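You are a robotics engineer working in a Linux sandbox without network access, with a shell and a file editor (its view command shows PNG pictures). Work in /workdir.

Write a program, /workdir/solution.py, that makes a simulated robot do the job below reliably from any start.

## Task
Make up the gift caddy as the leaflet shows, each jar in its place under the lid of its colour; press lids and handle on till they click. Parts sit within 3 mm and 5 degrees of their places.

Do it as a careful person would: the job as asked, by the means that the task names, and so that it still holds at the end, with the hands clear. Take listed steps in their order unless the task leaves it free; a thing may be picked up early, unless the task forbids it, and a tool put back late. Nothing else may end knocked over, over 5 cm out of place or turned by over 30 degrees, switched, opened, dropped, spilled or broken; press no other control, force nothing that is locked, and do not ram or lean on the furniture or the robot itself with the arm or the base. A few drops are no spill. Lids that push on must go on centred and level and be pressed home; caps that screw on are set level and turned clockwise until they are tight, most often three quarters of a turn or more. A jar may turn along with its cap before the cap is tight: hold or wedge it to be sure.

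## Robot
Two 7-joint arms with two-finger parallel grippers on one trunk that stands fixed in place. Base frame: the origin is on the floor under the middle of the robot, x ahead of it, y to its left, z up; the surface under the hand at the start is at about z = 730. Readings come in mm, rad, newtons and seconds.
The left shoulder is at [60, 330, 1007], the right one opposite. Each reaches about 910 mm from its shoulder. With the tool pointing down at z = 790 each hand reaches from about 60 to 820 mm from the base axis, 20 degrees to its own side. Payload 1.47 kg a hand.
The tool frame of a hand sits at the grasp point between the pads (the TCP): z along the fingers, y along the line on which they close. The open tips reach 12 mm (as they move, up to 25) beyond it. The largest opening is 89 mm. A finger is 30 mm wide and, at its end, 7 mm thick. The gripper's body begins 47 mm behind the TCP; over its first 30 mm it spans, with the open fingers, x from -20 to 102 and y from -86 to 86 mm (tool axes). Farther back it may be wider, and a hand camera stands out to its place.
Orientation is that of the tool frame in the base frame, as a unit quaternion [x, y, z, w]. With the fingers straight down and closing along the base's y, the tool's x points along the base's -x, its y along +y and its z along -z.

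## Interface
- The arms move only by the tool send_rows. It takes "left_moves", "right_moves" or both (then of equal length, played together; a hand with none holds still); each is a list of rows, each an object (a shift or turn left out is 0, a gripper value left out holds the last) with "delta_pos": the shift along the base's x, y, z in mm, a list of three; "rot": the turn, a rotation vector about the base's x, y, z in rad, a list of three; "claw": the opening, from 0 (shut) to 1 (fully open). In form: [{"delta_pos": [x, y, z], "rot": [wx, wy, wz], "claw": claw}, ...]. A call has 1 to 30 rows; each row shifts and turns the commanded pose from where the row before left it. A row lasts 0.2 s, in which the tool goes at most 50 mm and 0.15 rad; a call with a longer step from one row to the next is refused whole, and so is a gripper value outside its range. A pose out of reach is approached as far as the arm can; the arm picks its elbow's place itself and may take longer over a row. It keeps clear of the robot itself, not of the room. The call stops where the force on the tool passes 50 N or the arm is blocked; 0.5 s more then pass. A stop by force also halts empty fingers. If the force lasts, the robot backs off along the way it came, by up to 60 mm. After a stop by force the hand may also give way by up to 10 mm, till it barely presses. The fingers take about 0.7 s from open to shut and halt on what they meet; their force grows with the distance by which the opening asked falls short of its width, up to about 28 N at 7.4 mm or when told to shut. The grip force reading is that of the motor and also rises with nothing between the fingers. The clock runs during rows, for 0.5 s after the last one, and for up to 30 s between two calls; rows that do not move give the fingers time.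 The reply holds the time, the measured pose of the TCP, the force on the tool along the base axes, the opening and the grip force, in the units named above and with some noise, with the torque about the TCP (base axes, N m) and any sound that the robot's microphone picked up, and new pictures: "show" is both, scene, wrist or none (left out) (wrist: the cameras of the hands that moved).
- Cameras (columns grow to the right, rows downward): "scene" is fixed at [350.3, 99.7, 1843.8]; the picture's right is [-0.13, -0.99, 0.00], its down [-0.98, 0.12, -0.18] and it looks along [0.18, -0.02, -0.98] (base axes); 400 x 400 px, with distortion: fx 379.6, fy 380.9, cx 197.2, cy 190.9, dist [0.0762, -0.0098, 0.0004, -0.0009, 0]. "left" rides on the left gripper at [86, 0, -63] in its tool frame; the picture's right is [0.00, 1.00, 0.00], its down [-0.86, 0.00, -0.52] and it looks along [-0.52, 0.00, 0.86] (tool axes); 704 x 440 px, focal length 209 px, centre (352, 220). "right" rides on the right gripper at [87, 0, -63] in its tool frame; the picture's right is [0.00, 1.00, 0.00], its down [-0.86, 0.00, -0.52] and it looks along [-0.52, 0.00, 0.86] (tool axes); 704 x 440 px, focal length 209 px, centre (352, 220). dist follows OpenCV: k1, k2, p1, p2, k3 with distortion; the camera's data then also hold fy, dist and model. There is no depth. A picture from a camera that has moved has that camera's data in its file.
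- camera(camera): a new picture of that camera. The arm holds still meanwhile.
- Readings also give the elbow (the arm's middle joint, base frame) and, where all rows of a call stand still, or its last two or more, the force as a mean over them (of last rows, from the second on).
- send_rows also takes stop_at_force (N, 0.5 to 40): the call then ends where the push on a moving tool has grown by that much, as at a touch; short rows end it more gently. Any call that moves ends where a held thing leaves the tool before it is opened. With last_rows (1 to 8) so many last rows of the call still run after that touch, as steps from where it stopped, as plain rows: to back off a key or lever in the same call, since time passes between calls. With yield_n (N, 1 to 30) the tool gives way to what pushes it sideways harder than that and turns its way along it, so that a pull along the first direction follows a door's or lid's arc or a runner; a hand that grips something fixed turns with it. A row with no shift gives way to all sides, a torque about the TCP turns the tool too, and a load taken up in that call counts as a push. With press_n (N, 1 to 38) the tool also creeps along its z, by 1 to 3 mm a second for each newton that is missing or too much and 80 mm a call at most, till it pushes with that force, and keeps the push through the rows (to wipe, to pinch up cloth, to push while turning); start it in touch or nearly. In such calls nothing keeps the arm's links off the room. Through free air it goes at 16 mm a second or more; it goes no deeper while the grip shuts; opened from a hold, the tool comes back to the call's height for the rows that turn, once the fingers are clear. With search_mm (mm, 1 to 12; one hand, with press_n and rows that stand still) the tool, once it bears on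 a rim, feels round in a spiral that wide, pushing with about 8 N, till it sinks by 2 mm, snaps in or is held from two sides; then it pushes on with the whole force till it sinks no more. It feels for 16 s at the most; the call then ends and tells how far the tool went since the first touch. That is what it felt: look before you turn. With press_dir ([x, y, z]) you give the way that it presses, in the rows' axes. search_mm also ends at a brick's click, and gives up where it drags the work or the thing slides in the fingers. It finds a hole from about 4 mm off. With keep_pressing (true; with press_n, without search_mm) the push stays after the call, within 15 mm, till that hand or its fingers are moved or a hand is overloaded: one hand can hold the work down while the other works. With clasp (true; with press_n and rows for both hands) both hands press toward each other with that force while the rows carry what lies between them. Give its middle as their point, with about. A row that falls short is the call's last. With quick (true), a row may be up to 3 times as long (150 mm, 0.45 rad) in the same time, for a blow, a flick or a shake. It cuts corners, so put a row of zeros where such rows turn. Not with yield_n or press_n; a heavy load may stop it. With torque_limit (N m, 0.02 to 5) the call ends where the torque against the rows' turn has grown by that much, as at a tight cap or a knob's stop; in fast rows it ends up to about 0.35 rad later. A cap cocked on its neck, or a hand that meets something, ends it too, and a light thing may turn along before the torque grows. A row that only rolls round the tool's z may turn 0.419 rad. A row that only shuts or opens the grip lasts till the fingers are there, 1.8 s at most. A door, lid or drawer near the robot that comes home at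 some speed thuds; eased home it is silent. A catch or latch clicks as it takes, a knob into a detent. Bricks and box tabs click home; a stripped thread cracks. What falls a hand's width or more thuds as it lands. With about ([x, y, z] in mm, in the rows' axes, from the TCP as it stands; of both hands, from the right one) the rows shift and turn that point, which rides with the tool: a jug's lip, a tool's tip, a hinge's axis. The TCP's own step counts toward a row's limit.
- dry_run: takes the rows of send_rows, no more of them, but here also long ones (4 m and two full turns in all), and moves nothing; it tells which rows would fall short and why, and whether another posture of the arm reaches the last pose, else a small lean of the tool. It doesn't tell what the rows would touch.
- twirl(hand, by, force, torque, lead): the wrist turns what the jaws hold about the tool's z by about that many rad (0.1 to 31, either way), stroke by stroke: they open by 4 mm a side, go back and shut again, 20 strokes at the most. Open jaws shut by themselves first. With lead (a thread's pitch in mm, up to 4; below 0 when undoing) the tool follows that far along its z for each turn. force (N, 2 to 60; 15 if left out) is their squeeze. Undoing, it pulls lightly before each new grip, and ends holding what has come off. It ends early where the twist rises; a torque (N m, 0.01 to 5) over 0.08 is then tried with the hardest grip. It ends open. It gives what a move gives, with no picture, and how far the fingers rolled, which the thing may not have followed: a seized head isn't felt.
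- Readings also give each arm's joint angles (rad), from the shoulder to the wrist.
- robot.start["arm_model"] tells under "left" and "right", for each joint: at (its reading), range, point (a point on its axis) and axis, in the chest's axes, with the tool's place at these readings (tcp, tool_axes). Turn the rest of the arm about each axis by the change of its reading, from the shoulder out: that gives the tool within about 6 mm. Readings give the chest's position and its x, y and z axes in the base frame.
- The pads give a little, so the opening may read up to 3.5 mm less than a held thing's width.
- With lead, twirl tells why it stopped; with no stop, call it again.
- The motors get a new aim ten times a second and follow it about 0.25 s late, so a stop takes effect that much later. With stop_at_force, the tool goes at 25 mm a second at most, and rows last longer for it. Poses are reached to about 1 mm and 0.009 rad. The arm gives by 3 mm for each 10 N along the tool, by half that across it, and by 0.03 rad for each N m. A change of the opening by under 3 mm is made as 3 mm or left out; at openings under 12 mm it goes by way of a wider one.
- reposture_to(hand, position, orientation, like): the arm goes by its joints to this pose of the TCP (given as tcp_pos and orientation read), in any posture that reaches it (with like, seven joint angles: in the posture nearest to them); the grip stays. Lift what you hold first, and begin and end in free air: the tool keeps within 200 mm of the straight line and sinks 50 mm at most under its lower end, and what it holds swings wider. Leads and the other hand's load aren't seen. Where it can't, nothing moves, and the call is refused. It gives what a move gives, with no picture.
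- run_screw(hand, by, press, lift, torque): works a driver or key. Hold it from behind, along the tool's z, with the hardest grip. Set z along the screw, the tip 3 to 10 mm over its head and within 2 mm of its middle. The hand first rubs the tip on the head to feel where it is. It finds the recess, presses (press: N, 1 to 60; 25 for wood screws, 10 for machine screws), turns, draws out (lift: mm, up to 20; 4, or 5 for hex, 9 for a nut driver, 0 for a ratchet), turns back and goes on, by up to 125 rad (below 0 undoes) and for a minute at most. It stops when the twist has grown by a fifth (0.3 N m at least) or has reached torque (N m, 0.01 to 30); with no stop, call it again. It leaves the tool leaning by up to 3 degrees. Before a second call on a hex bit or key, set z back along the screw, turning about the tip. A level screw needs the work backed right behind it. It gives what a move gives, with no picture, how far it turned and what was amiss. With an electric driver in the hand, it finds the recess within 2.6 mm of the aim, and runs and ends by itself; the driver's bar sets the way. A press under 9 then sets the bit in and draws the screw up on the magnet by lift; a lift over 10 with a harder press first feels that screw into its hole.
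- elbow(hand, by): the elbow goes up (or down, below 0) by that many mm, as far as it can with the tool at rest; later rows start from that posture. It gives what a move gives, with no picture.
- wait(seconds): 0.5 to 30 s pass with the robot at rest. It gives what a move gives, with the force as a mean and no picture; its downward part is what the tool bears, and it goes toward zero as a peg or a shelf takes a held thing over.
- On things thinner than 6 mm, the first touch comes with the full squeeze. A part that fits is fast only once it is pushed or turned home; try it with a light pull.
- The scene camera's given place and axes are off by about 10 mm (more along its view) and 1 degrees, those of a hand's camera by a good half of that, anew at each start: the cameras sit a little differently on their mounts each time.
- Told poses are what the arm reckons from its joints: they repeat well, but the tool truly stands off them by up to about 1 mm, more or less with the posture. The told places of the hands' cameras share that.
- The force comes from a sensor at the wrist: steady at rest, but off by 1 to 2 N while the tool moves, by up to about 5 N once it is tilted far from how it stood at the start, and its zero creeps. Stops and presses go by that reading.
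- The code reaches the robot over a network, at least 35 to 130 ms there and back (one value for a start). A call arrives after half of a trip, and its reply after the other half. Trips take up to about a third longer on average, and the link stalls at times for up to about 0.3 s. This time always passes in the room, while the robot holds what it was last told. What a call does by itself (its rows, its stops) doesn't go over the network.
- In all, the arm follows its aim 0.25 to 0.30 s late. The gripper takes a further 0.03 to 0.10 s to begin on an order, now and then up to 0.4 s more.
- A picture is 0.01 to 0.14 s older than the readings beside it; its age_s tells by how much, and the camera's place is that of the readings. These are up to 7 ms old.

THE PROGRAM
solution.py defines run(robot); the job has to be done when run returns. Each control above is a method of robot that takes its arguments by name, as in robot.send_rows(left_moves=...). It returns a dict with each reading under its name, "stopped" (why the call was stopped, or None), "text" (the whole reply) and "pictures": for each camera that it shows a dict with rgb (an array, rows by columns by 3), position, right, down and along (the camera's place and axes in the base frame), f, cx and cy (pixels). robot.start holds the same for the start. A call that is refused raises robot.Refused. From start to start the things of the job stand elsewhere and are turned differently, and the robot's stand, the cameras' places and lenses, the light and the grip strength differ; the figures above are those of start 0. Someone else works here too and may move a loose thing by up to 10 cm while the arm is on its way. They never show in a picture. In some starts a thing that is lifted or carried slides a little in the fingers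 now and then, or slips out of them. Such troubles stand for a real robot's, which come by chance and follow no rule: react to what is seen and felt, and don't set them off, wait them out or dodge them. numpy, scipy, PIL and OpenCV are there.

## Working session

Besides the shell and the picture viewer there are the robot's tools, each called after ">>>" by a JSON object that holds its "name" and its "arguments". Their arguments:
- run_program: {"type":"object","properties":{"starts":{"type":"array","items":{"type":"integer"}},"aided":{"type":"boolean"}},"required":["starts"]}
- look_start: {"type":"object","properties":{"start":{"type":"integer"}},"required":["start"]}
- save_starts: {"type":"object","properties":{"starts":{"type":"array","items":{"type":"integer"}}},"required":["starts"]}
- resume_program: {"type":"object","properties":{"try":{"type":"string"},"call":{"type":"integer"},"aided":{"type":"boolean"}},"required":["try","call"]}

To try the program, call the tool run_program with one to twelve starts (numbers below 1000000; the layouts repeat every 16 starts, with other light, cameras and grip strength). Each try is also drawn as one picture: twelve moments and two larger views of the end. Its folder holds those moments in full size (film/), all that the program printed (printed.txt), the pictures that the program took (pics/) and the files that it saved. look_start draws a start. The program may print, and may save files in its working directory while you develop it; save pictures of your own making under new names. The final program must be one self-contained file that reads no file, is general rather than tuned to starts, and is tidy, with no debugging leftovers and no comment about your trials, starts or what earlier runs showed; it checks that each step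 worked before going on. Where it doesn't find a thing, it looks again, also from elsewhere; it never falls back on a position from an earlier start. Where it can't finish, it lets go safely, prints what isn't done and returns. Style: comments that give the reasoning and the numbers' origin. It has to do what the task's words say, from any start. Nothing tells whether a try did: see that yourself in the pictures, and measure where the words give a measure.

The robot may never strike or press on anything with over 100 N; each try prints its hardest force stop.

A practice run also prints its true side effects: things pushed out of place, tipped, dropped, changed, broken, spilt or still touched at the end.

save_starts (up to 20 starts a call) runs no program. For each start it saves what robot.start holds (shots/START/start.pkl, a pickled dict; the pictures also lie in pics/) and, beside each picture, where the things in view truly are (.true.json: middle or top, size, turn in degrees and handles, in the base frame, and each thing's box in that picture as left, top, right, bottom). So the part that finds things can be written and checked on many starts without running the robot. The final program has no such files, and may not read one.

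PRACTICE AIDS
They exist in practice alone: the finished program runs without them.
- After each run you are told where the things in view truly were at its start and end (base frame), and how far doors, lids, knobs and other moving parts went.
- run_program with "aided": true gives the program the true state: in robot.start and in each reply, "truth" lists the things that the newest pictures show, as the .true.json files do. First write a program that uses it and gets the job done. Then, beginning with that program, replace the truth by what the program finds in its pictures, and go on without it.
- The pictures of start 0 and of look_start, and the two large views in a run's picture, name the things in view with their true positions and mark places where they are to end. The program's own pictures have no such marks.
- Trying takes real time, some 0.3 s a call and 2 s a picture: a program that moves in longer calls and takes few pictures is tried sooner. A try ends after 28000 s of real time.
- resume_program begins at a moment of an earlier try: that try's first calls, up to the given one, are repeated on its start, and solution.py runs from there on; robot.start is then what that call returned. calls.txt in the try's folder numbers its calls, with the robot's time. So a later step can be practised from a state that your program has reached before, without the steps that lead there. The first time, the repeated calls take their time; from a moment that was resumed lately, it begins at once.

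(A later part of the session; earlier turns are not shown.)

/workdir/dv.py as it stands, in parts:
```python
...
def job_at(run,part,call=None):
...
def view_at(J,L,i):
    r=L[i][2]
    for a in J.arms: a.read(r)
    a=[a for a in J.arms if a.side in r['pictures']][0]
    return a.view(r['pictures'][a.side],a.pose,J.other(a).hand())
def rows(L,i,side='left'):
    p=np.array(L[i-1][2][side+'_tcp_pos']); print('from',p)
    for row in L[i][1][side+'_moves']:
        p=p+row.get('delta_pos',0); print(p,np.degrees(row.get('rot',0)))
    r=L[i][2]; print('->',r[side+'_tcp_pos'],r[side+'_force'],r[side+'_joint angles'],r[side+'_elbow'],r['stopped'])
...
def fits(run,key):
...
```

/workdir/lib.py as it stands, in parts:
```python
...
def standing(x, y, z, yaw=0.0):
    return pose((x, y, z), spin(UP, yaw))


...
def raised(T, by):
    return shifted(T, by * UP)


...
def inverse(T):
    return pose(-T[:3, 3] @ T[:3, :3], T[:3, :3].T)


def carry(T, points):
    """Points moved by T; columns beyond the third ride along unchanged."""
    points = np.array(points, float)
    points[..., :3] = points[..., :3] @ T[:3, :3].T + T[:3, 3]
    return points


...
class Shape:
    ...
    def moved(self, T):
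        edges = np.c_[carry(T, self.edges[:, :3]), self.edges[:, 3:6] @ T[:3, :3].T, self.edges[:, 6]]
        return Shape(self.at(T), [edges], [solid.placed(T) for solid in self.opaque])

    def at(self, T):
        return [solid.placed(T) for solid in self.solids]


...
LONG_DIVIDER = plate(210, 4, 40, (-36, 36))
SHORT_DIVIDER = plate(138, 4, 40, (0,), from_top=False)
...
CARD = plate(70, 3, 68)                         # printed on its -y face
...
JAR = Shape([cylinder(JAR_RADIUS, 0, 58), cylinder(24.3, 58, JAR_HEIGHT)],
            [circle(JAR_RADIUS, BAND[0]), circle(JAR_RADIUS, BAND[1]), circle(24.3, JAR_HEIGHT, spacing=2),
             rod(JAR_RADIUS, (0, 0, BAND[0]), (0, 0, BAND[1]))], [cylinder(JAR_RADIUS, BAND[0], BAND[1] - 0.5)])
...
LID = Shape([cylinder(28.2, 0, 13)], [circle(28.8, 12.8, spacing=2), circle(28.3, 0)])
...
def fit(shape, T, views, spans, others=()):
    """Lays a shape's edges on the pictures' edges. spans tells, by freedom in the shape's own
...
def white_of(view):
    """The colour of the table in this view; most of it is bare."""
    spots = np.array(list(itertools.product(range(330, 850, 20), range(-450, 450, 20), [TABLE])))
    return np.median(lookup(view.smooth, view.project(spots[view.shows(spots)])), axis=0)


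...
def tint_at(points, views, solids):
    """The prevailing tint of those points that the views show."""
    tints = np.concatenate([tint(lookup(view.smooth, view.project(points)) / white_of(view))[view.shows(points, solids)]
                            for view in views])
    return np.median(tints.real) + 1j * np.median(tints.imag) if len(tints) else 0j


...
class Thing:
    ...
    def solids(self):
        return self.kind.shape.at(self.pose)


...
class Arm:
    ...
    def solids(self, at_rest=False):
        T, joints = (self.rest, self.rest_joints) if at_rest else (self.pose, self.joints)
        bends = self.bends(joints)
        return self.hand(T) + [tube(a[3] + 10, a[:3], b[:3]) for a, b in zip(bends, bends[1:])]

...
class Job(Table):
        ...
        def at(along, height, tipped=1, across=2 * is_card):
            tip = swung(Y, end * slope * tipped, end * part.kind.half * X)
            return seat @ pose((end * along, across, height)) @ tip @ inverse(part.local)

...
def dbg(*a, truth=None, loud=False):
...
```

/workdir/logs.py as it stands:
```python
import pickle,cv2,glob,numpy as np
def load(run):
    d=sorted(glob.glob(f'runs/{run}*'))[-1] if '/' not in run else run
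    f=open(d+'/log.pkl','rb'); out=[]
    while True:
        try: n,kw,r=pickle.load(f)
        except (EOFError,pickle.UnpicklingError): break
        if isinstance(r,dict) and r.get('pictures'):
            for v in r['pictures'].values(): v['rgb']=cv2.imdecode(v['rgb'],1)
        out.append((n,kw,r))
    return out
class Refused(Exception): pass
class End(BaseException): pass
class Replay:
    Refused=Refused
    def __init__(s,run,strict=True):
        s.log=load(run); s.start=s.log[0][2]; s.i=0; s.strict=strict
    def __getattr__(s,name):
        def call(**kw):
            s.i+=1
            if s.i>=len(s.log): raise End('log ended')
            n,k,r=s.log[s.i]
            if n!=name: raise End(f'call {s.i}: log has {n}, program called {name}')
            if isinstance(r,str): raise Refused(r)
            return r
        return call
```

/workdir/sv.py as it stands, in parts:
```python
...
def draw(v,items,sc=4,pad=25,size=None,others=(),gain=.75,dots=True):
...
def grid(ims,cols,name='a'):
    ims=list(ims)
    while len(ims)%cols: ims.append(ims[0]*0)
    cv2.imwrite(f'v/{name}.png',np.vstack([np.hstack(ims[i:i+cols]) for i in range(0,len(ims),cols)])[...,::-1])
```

View /workdir/v/a.png

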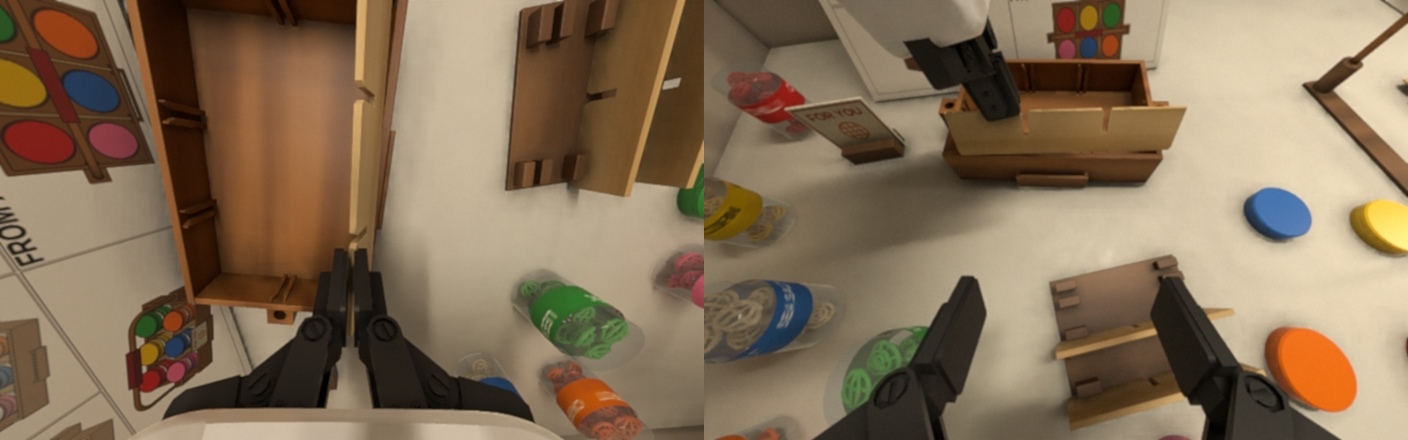

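```bash
cd /workdir && cat > t_tmp.py <<'E'
from dv import *
J,L=job_at('018_start25',6,159)
V=[view_at(J,L,i) for i in range(155,168) if L[i][2].get('pictures')]
t=J.jars[3]; T=standing(491.7,497.5,730)
for v in V: 
    f=tint_at(carry(T,t.kind.painted),[v],t.kind.shape.at(T)+J.solids(t)); print(v.eye,round(abs(f),2),round(np.degrees(np.angle(f))), white_of(v))
grid([draw(v,[(JAR,T)],size=300,dots=False) for v in V[:4]],4)
E
python t_tmp.py
```

```text
[ 505.4  459.7 1014.1] 0.07 -8 [204.8 184.9 159.4]
[ 503.6  492.6 1013.8] 0.0 0 [201.  180.2 155.5]
[ 547.8  412.9 1014. ] 0.32 -26 [180.9 156.9 128.8]
[ 505.3  459.2 1014.5] 0.06 -9 [197.1 177.8 153.3]
[ 503.3  491.5 1014.2] 0.0 0 [217.6 195.9 168.9]
[ 547.6  412.5 1014.5] 0.32 -28 [165.5 143.2 116.1]
```

View /workdir/v/a.png

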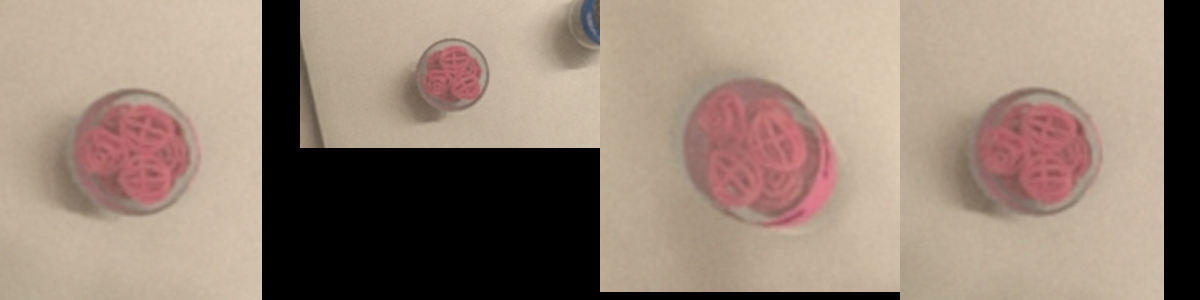

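```bash
cd /workdir && grep -l truly runs/018_start26/* 2>/dev/null; cat > ev.py <<'E'
"""ev.py RUN...: deviations (caddy frame) of the end state from end_truth.pkl"""
import glob,sys,pickle,numpy as np,os
CELLS = dict(red=(36, 72), yellow=(36, 0), green=(36, -72), pink=(-36, 72), blue=(-36, 0), orange=(-36, -72))
def devs(T):
    c=[t for t in T if t['name']=='gift caddy']
    if not c: return None
    c=c[0]; items=[]
    a=np.radians(c['yaw']+90); R=np.array([[np.cos(a),-np.sin(a)],[np.sin(a),np.cos(a)]]); o=np.array(c['centre'][:2])+R@(4,0)
    for t in T:
        n=t['name']; p=(np.array(t['centre'][:2])-o)@R; z=t['centre'][2]
        if 'long' in n: w=(0,0,756)
        elif 'short' in n: w=(0,36*np.sign(p[1]),756)
        elif 'lid' in n: w=(*CELLS[n.split()[0]],803)
        elif 'jar' in n: w=(*CELLS[n.split()[0]],771)
        elif 'card' in n: w=(-78.5,0,768)
        elif 'handle' in n: w=(0,0,z)
        else: continue
        items.append((n[:3]+n.split()[-1][0],np.array(w,float),np.r_[p,z]-w))
    # the told yaw is rounded to a degree: refine it from the parts
    A=[(w,d) for n,w,d in items if np.linalg.norm(d)<6]
    if len(A)>4:
        k=np.clip(sum(w[0]*d[1]-w[1]*d[0] for w,d in A)/sum(w[0]**2+w[1]**2 for w,d in A),-.009,.009)
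        items=[(n,w,d-k*np.array([-w[1],w[0],0])) for n,w,d in items]
    return [(n,d) for n,w,d in items]
if __name__=='__main__':
  np.set_printoptions(precision=1,suppress=True)
  for d in sorted(sum((glob.glob(f'runs/{p}*') for p in sys.argv[1:]),[])):
    if not os.path.exists(d+'/end_truth.pkl'): continue
    D=devs(pickle.load(open(d+'/end_truth.pkl','rb')))
    if D is None: print(d[5:],'no caddy'); continue
    bad=[(n,x) for n,x in D if np.linalg.norm(x)>1.9 or abs(x[2])>1.4]
    print(d[5:],len(D),' '.join(f'{n}{x}' for n,x in bad[:5]),'...'*(len(bad)>5))
E
python ev.py 017 018
```

```text
runs/018_start26/solution.py
017_start0 15  
017_start10 15 gifc[-2.5 -0.7  0. ] 
017_start11 15 oraj[1.6 1.3 0. ] 
017_start12 15 gifc[127.2 244.7   0. ] yell[ -10.8 -220.1  -66. ] grel[-189.5 -120.6  -66. ] pinl[-244.3 -305.2  -66. ] blul[ -30.2 -240.9  -66. ] 
017_start13 15 grej[ 1.  -2.7  0. ] pinj[-1.3 -2.4  0. ] grel[ 1.  -2.7  0. ] pinl[-1.3 -2.4  0. ] 
017_start14 15 gifc[ 99.7 219.7   0. ] blul[ 260.5 -241.8  -66. ] 
017_start15 15 gifc[193.4 219.3   0. ] yell[-208.5 -311.8  -66. ] grel[-337.6   62.5  -66. ] pinl[ -38.3 -393.2  -66. ] blul[ 108.3 -215.7  -66. ] 
017_start2 15  
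017_start3 15  
017_start4 15  
017_start6 15 grej[ 97. 401.  -6.] pinj[-285.4   76.3   -6. ] bluj[-53.8 205.7  -6. ] oraj[-229.6  408.7   -6. ] gifc[104.6 265.3   0. ] ...
017_start9 15  
018_start17 15 lond[-32.6 -13.3   3. ] shod[-268.9  -50.7   -2. ] shod[-230.1  -41.    -2. ] redj[-30.8 267.3  -6. ] yelj[-175.9  313.4   -6. ] ...
018_start18 15 yelj[ 0.9 -3.   0. ] yell[ 0.9 -3.   0. ] 
018_start21 15  
018_start22 15 grej[ 0.9 -1.9  0. ] grel[ 0.9 -1.9  0. ] 
018_start23 15 yelj[ 1.4 -2.   0. ] pinj[-0.7 -2.8  0. ] bluj[ 2.  -0.8  0. ] yell[ 1.4 -2.   0. ] pinl[-0.7 -2.8  0. ] ...
018_start24 15 pinj[ 2.  -1.2  0. ] pinl[ 2.  -1.2  0. ] 
018_start25 15 grej[7.8 7.5 0. ] pinj[-248.1  210.8   -6. ] bluj[-203.5  153.2   -6. ] oraj[-37.5 264.6  -6. ] gifc[119.3 249.8   0. ] ...
018_start26 15 oraj[3. 1. 0.] 
018_start27 15 lond[ 0.1 -0.   2. ] shod[-0.1 -0.1  3. ] shod[0.1 1.1 2. ] redj[-5.6 -3.6  1. ] yelj[ 66.9 -85.6 -13. ] ...
018_start28 15 lond[16.1 -0.2 22. ] shod[-237.     2.6  -22. ] shod[18.9  0.1 22. ] redj[-60.4 138.   -6. ] yelj[-322.2  196.2   -6. ] ...
018_start30 15  
018_start31 15 oraj[-1.7 -1.2  0. ] 
```

```bash
cd /workdir && cat > t_track.py <<'E'
import logs,sys,numpy as np,re
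from ev import devs
np.set_printoptions(precision=1,suppress=True)
for spec in sys.argv[1:]:
    run,key=spec.split(':'); L=logs.load('runs/'+run); last=None; out=[]
    ev={int(l[:3]):l.split(None,2)[2].split(':')[0] for l in open(f'runs/{run}/dbg.txt') if ' cost ' in l}
    for i,(n,kw,r) in enumerate(L):
        if isinstance(r,dict) and r.get('pictures') and r.get('truth'):
            D=dict(devs(r['truth']) or [])
            if key in D and np.linalg.norm(D[key])<15:
                if last is None or np.linalg.norm(D[key]-last)>1.2: out.append(f"{i}({ev[max(k for k in ev if k<i)]}) {D[key][:2]}"); last=D[key]
    print(spec,' '.join(out))
E
python t_track.py 017_start13:grej 017_start13:pinj 018_start18:yelj 018_start23:pinj 018_start23:yelj 018_start26:oraj 018_start24:pinj 018_start25:grej; grep -A14 'yellow lid: ' runs/018_start18/dbg.txt | cut -c1-150;  grep -A16 'pink lid: ' runs/018_start23/dbg.txt | cut -c1-150
```

```text
017_start13:grej 164(pink jar) [1.5 3.5] 258(pink lid) [ 1.  -1.6]
017_start13:pinj 175(blue jar) [-0.   0.7] 281(blue lid) [-1.2 -1.3]
018_start18:yelj 148(green jar) [ 0.4 -0.1] 254(green lid) [ 0.9 -3. ]
018_start23:pinj 145(blue jar) [0.9 0.3] 251(blue lid) [-0.8 -2.9]
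018_start23:yelj 123(green jar) [ 0.2 -0.2] 206(green lid) [ 1.4 -2.1]
018_start26:oraj 212(red lid) [0. 0.] 355(card) [3. 1.]
018_start24:pinj 166(blue jar) [ 1.1 -0.2] 286(blue lid) [ 2.2 -1.1]
018_start25:grej 148(pink jar) [7.2 7.3]
228   494 yellow lid: left cost 8.4 tilt 22 x -2 yaw -60 -> -60 [ 1.   0.3  0.   2.4  0.1  0.1 -0.2]
232   500   fit yellow lid: 0.90 [-0.2  0.6  0. ] [ 0.  0.  0.]  ERR [-0.5 -0.3  0. ]
234   505   gripped 57.7 [ 0.   0.   0.5] [ 0.1  0.4  0. ]
236   510   in hand 0.88 -2.8 0.8 1.4  ERR [-0.  -1.   0.1]
236   510   fit caddy: 0.77 [-0.3 -1.2  0. ] [ 0.  0. -0.]  ERR [ 0.3 -1.9 -0. ]
236   510   fit yellow jar: 0.82 [-0.1 -0.4  0. ] [ 0.  0. -0.]  ERR [ 0.4 -1.3 -0. ]
238   516   lowered [-0.3 -0.2  1.6] [-0.1  0.   0.8] True
239   517    press [-0.4 -0.6  4.1] [ 0.1 -0.1  0. ] False
240   518    press [ 0.2 -0.9  7. ] [ 0.1  0.1 -0.1] False
241   519    press [ 0.5  0.   9.7] [ 0.3  0.1 -0.1] False
242   520    press [-0.5 -0.1 14. ] [ 0.3  0.1 -0.2] False
243   521    press [-1.   0.  16.3] [ 0.4  0.  -0.2] False
244   522    press [-1.5  0.3 20.4] [ 0.4  0.1 -0.5] False
245   522    press [ 1.6 -0.4 19.6] [ 0.1  0.1 -3.4] False
246   523    [heard] snap
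246   523    press [ 3.2 -0.2 18.1] [-0.5  0.7 -8.2] True
221   443 pink lid: right cost 9.6 tilt 30 x -5 yaw 15 -> 30 [ 0.3  0.9 -0.   1.3  0.   0.3 -0. ]
225   451   fit pink lid: 0.49 [-0.7 -0.4  0. ] [ 0.  0.  0.]  ERR [-1.1 -2.2  0. ]
227   456   gripped 57.2 [ 0.1 -0.   0.4] [ 0.3  0.2  0. ]
229   461   in hand 0.71 -1.1 1.5 0.7  ERR [-0.7 -1.3  0.1]
232   474   fit pink lid: 0.72 [ 1.7  1.   0. ] [-0.9  1.5 -0. ]  ERR [ 1.1 -1.3  0.1]
232   474   fit caddy: 0.60 [-0.9 -0.6  0. ] [ 0.   0.   0.2]  ERR [-0.1 -2.5 -0. ]
232   474   fit pink jar: 0.51 [ 1.1  1.8  0. ] [ 0.  0. -0.]  ERR [ 0.7 -1.1 -0. ]
234   479   lowered [ 0.5  0.6  2.1] [ 0.  0.  3.] False
235   480    press [ 0.2 -0.1  5.8] [ 0.   0.2 -0.5] False
236   481    press [-0.3 -0.3  8.1] [ 0.   0.4 -0.6] False
237   482    press [-0.6 -0.3 11.4] [ 0.3  0.4 -0.7] False
238   482    press [  0.9   0.9  13.7] [-0.1  0.1 -0.8] False
239   483    press [-0.1 -0.1 17.1] [ 0.   0.2 -0.9] False
240   484    press [-0.4 -0.2 19.4] [ 0.2  0.1 -1.4] False
241   485    [heard] snap
241   485    press [-0.2 -0.4 21.9] [-0.1 -0.3 -2.1] True
244   490   lowered [-0.2 -0.7 -2.2] [ 0.3  0.4 -0.6] False
246   493 blue lid: right cost 9.9 tilt 30 x -5 yaw 45 -> 45 [ 0.2  0.7  0.1  1.7  0.5  0.3 -1. ]
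251   504   fit blue lid: 0.92 [ 0.1  0.6  0. ] [ 0.  0.  0.]  ERR [-0.  -1.4  0. ]
253   509   gripped 58.0 [-0.3 -0.   0.6] [-0.3  0.1  0. ]
255   513   in hand 0.77 -0.8 0.6 1.7  ERR [ 0.6 -1.4 -0.2]
```

```bash
cd /workdir && grep -A8 'green jar: left' runs/018_start25/dbg.txt | cut -c1-150; cat > t_tmp.py <<'E'
from dv import *
L=logs.load('runs/018_start25')
for i in range(138,148):
    n,kw,r=L[i]; s='left'
    print(i,n,len(kw.get(s+'_moves',[])),np.array(r[s+'_tcp_pos']),np.array(r[s+'_force']),r[s+'_opening'],r['stopped'], [(t['centre']) for t in r.get('truth',[]) if t['name'] in('gift caddy','green cracker jar')] if r.get('pictures') else '')
rows(L,145)
E
python t_tmp.py
```

```text
127   269 green jar: left cost 13.7 tilt 38 x -8 yaw 15 -> 30 [-0.2  1.  -0.   1.2 -0.   0.3  0.1]
132   278   fit green jar: 0.60 [-0.2  1.1  0. ] [ 0.  0.  0.]  ERR [ 0.1  0.4  0. ]
134   283   gripped 54.0 [-0.2  0.   0.1] [ 0.5  0.3 -0.3]
136   289   in hand 0.67 0.7 1.5 9.0  ERR [ 0.4  0.1 -0.2]
138   293   fit green jar: 0.65 [-9.1 -5.4  0.4] [-4.5  7.8  0. ]  ERR [-4.  -2.5 -0.3]
138   293   fit caddy: 0.85 [-0.2 -0.3  0. ] [ 0.  0. -0.]  ERR [-0.2 -0.1 -0. ]
140   300   lowered [-0.1  0.8  2.1] [-0.7  0.5  1.3] True
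142   303 pink jar: left cost 5.3 tilt 0 x 0 yaw 15 -> 0 [-0.3  0.4 -0.   1.9  0.   0.8 -0. ]
148   315   fit pink jar: 0.63 [-0.2 -0.1  0. ] [ 0.  0.  0.]  ERR [ 0.3  0.5  0. ]
138 send_rows 0 [758.6 102.9 886.7] [ 0.3 -0.6 -0.4] 54.0 None [[735.0, 182.0, 753.0], [765.0, 107.0, 853.0]]
139 send_rows 26 [758.6 101.8 813.5] [ 0.1 -0.7 -0.5] 54.0 None 
140 send_rows 4 [758.7 101.8 806.2] [-0.2 -0.2  0.7] 54.0 stopped in row 4 (left hand): the force on the tool changed by as much as was asked; the commanded pose now lies on the row's line, as far along as the tool got 
141 send_rows 1 [758.7 101.8 806.2] [ 0.  -0.7  0.3] 64.4 None 
142 send_rows 4 [758.7 102.3 851.1] [ 0.5 -0.7 -0.5] 64.4 None 
143 reposture_to 0 [758.9 101.6 851.5] [ 0.2 -0.6  0. ] 64.4 None 
144 send_rows 1 [759.  101.7 851.5] [-0.2 -0.5 -0.1] 78.4 None 
145 send_rows 3 [759.2 101.6 888.8] [ 0.1 -0.5  0. ] 78.4 None 
146 reposture_to 0 [577.5 481.3 889. ] [ 0.4 -0.5 -0.2] 78.4 None 
147 send_rows 3 [578.  481.9 839.6] [ 0.7 -0.7  0.5] 78.4 None 
from [759.  101.7 851.5]
[759.  101.7 870.3] [0. 0. 0.]
[759.  101.7 889.1] [0. 0. 0.]
[759.  101.7 889.1] [0. 0. 0.]
-> [759.2, 101.6, 888.8] [0.1, -0.5, 0.0] [0.955, 0.883, -0.723, 1.457, -0.349, 0.532, 1.349] [234.1, 145.0, 1163.2] None
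```

```bash
cd /workdir && cat > t_slide.py <<'E'
from dv import *
import sys,os
def hyp(r,shape,T0,views):
    frame=r['frame']; local=inverse(frame)@T0
    def f(Tg,spans):
        local=inverse(frame)@Tg
        T,s=fit(shape.moved(local),frame,views,spans,r['others']); return T@local,s
    a=f(T0,dict(x=3,z=3,pitch=2)); 
    b=max((f(raised(T0,-d),dict(x=7,z=7,pitch=7)) for d in (3,13,22)),key=lambda p:p[1])
    return a,b
key=sys.argv[1]; rows_=[]
for d in sorted(glob.glob('runs/01[78]*')):
    for r in fits(d[5:],key):
        if not r['held'] or r['frame'] is None or r['true'] is None: continue
        shape={'jar':JAR,'lid':LID,'card':CARD}.get(key) or (LONG_DIVIDER if 'long' in r['name'] else SHORT_DIVIDER)
        err=lambda T: carry(T,r['mid'])-r['true']['centre']
        e0=err(r['T']); line=f"{d[5:]} {r['n']} {r['name'][:6]} prior {e0}"
        for views in (r['views'][:1],r['views']):
            (Ta,sa),(Tb,sb)=hyp(r,shape,r['T'],views)
            line+=f" | {sa:.2f} {np.linalg.norm(err(Ta)):.1f} {sb:.2f} {np.linalg.norm(err(Tb)):.1f}"
            (Ta,sa),(Tb,sb)=hyp(r,shape,raised(r['T'],10),views)
            line+=f" up {sa:.2f} {sb:.2f} {np.linalg.norm(err(Tb)):.1f}"
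        print(line,flush=True)
E
(OMP_NUM_THREADS=1 python t_slide.py jar; OMP_NUM_THREADS=1 python t_slide.py lid | awk 'NR%2==0')  > tmp/a.txt & OMP_NUM_THREADS=1 python t_slide.py divider > tmp/b.txt; wait; cat tmp/a.txt; awk 'NR%3==0 || /017_start9 8|start17|start27 9/' tmp/b.txt
```

```text
017_start11 102 red ja prior [ 0.4 -0.2  3.2] | 0.36 1.8 0.50 1.4 up 0.21 0.52 1.4 | 0.33 1.7 0.44 1.3 up 0.23 0.44 1.3
017_start12 125 green  prior [ 0.6 -0.5 -0.2] | 0.64 1.1 0.67 1.0 up 0.44 0.67 1.0 | 0.51 0.9 0.50 0.8 up 0.36 0.58 0.6
017_start13 156 green  prior [-0.1 -0.1  0.2] | 0.71 2.1 0.79 3.0 up 0.44 0.79 3.0 | 0.68 2.1 0.75 3.0 up 0.35 0.75 3.0
017_start14 125 green  prior [ 0.  -0.4  0.6] | 0.66 1.0 0.67 0.8 up 0.33 0.67 0.8 | 0.59 1.2 0.60 1.0 up 0.33 0.60 1.0
017_start15 117 yellow prior [ 0.2  1.3 -1. ] | 0.72 1.2 0.73 1.5 up 0.45 0.73 1.5 | 0.70 1.6 0.68 1.7 up 0.44 0.70 1.6
017_start3 104 red ja prior [0.4 0.4 0.2] | 0.65 1.2 0.75 2.2 up 0.25 0.78 2.3 | 0.50 2.2 0.51 4.1 up 0.27 0.54 2.4
017_start4 117 yellow prior [1.2 1.1 0.4] | 0.62 0.6 0.56 1.0 up 0.29 0.56 1.0 | 0.61 0.5 0.63 0.4 up 0.31 0.63 0.4
018_start22 109 red ja prior [ 0.3 -0.8 -0.2] | 0.43 1.6 0.42 2.0 up 0.26 0.42 2.0 | 0.47 1.6 0.40 1.3 up 0.25 0.42 1.1
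018_start24 132 yellow prior [ 0.1 -0.6 -0.3] | 0.53 0.9 0.61 2.5 up 0.28 0.62 2.7 | 0.57 1.0 0.59 1.1 up 0.28 0.59 1.1
018_start25 138 green  prior [ 0.4  0.1 -0.2] | 0.61 0.5 0.64 1.1 up 0.33 0.67 0.9 | 0.64 0.5 0.63 1.0 up 0.33 0.64 0.9
018_start26 203 orange prior [-0.4 -0.2  0. ] | 0.42 0.5 0.41 25.0 up 0.17 0.36 0.5 | 0.49 0.6 0.53 0.6 up 0.22 0.53 0.6
017_start11 254 blue l prior [-0.8  0.5 -0.8] | 0.82 2.2 0.86 3.1 up 0.36 0.88 3.1 | 0.79 1.1 0.81 1.1 up 0.20 0.81 1.1
017_start14 172 red li prior [-0.4  0.1 -0.3] | 0.77 0.6 0.76 1.0 up 0.41 0.76 1.0 | 0.70 0.8 0.70 0.9 up 0.35 0.70 0.9
017_start3 195 yellow prior [ 0.3 -0.   0.4] | 0.78 2.2 0.71 1.3 up 0.46 0.79 3.2 | 0.43 0.5 0.45 0.5 up 0.35 0.45 0.5
018_start21 196 yellow prior [-0.5  0.2  0.1] | 0.81 1.8 0.80 1.1 up 0.60 0.81 2.9 | 0.70 0.8 0.68 0.7 up 0.37 0.71 0.8
018_start24 238 green  prior [ 0.8 -0.1 -0. ] | 0.72 1.7 0.80 3.2 up 0.41 0.79 3.2 | 0.82 0.5 0.85 0.5 up 0.25 0.85 0.5
018_start30 175 red li prior [-0.4 -0.7 -0.6] | 0.80 0.8 0.82 1.0 up 0.44 0.82 1.3 | 0.77 0.9 0.77 0.9 up 0.37 0.77 0.9
017_start0 83 second prior [-1.  -0.2  0.7] | 0.60 1.2 0.61 3.8 up 0.58 0.71 4.3 | 0.64 0.6 0.65 1.1 up 0.37 0.65 0.6
017_start10 84 second prior [0.3 0.7 0.7] | 0.84 2.0 0.86 2.6 up 0.25 0.86 2.6 | 0.71 1.1 0.68 1.4 up 0.22 0.69 1.0
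017_start11 83 second prior [ 0.8  0.4 -0.7] | 0.85 1.6 0.85 2.1 up 0.21 0.85 2.1 | 0.73 1.0 0.73 1.0 up 0.26 0.73 1.0
017_start12 83 second prior [ 0.4 -0.1 -0. ] | 0.78 0.5 0.76 2.0 up 0.73 0.79 4.4 | 0.77 0.8 0.78 0.8 up 0.57 0.78 0.8
017_start13 113 second prior [0.2 0.1 0.7] | 0.54 1.2 0.62 3.9 up 0.45 0.63 2.3 | 0.68 1.6 0.68 1.7 up 0.37 0.68 1.7
017_start14 84 second prior [-1.8  0.7 -0.5] | 0.86 2.4 0.86 2.0 up 0.61 0.86 2.0 | 0.79 0.7 0.80 0.3 up 0.39 0.80 0.3
017_start15 84 second prior [ 1.1 -0.2  0.3] | 0.86 1.3 0.85 2.0 up 0.75 0.85 2.0 | 0.79 1.0 0.79 1.5 up 0.49 0.80 1.1
017_start2 111 second prior [ 0.1 -0.   0.4] | 0.98 0.7 0.98 2.0 up 0.73 0.98 2.0 | 0.80 0.6 0.81 0.7 up 0.45 0.81 0.7
017_start3 83 second prior [ 0.1  0.2 -0.1] | 0.94 0.4 0.94 1.3 up 0.66 0.94 3.6 | 0.81 1.5 0.83 1.5 up 0.35 0.83 1.5
017_start4 84 second prior [-0.3 -0.2 -0.1] | 0.55 1.6 0.56 1.6 up 0.52 0.58 5.2 | 0.68 0.3 0.69 0.3 up 0.35 0.69 0.3
017_start6 76 first  prior [-0.2 -0.   0.1] | 0.86 0.7 0.91 9.0 up 0.58 0.91 8.3 | 0.89 0.3 0.88 0.3 up 0.43 0.88 0.2
017_start9 65 first  prior [-0.1  0.5 -0.1] | 0.86 1.3 0.85 1.9 up 0.32 0.85 1.9 | 0.82 1.0 0.82 1.0 up 0.38 0.82 1.0
017_start9 85 second prior [ 2.9 -0.6 11.9] | 0.24 12.2 0.59 1.2 up 0.39 0.62 1.7 | 0.38 12.2 0.75 0.8 up 0.25 0.75 0.8
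018_start17 43 long d prior [ 9.3 -2.8 14.3] | 0.16 17.4 0.14 15.4 up 0.21 0.18 24.0 | 0.12 17.5 0.28 10.7 up 0.13 0.27 10.6
018_start18 71 long d prior [-0.3  0.6  0.3] | 0.71 0.7 0.66 2.9 up 0.55 0.71 1.2 | 0.79 1.8 0.79 1.5 up 0.44 0.79 1.5
018_start21 43 long d prior [-0.1  0.9 -0.7] | 0.75 3.4 0.78 5.7 up 0.46 0.78 5.7 | 0.76 0.7 0.77 0.7 up 0.41 0.80 0.6
018_start22 43 long d prior [1.7 0.1 0.7] | 0.90 2.1 0.91 2.0 up 0.84 0.92 5.5 | 0.82 3.1 0.82 3.0 up 0.53 0.81 3.0
018_start23 43 long d prior [ 0.7 -0.5  0.1] | 0.57 1.6 0.59 2.1 up 0.32 0.62 1.8 | 0.72 1.6 0.72 1.6 up 0.30 0.74 1.4
018_start24 43 long d prior [ 0.1  0.3 -0.7] | 0.63 1.8 0.63 2.5 up 0.33 0.67 1.5 | 0.62 1.7 0.59 2.4 up 0.43 0.59 2.4
018_start24 97 second prior [-0.8  0.4 -0.5] | 0.75 1.3 0.75 9.1 up 0.48 0.78 2.8 | 0.79 0.6 0.77 0.5 up 0.37 0.80 0.6
018_start25 95 second prior [-0.1  1.   0.1] | 0.73 1.2 0.73 2.1 up 0.54 0.76 2.4 | 0.74 1.3 0.74 1.3 up 0.37 0.76 1.2
018_start26 113 second prior [-0.2 -0.4 -0.4] | 0.81 0.5 0.76 1.8 up 0.45 0.82 3.6 | 0.82 0.6 0.81 0.6 up 0.38 0.81 0.6
018_start27 79 first  prior [ 0.6  0.3 -0.2] | 0.77 0.6 0.76 0.8 up 0.39 0.78 1.1 | 0.78 1.1 0.79 1.2 up 0.31 0.79 1.2
018_start27 99 second prior [ 1.1 -0.8 12.6] | 0.43 11.5 0.64 1.8 up 0.28 0.64 4.2 | 0.48 14.0 0.77 1.4 up 0.33 0.77 1.4
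018_start28 63 first  prior [-0.4  0.4  0.2] | 0.58 0.5 0.60 1.3 up 0.27 0.61 1.9 | 0.70 1.4 0.70 1.4 up 0.27 0.70 1.4
018_start28 115 second prior [-0.7  0.7 -8.8] | 0.35 8.1 0.36 7.1 up 0.44 0.51 5.8 | 0.15 8.2 0.21 7.5 up 0.27 0.28 8.5
018_start30 43 long d prior [ 0.  -0.6 -0.1] | 0.89 0.9 0.95 3.1 up 0.70 0.95 3.1 | 0.88 2.3 0.88 2.4 up 0.55 0.90 2.6
018_start31 43 long d prior [ 0.9 -0.4 -0. ] | 0.84 2.5 0.79 4.2 up 0.71 0.84 3.9 | 0.80 2.0 0.81 2.0 up 0.55 0.81 2.0
```

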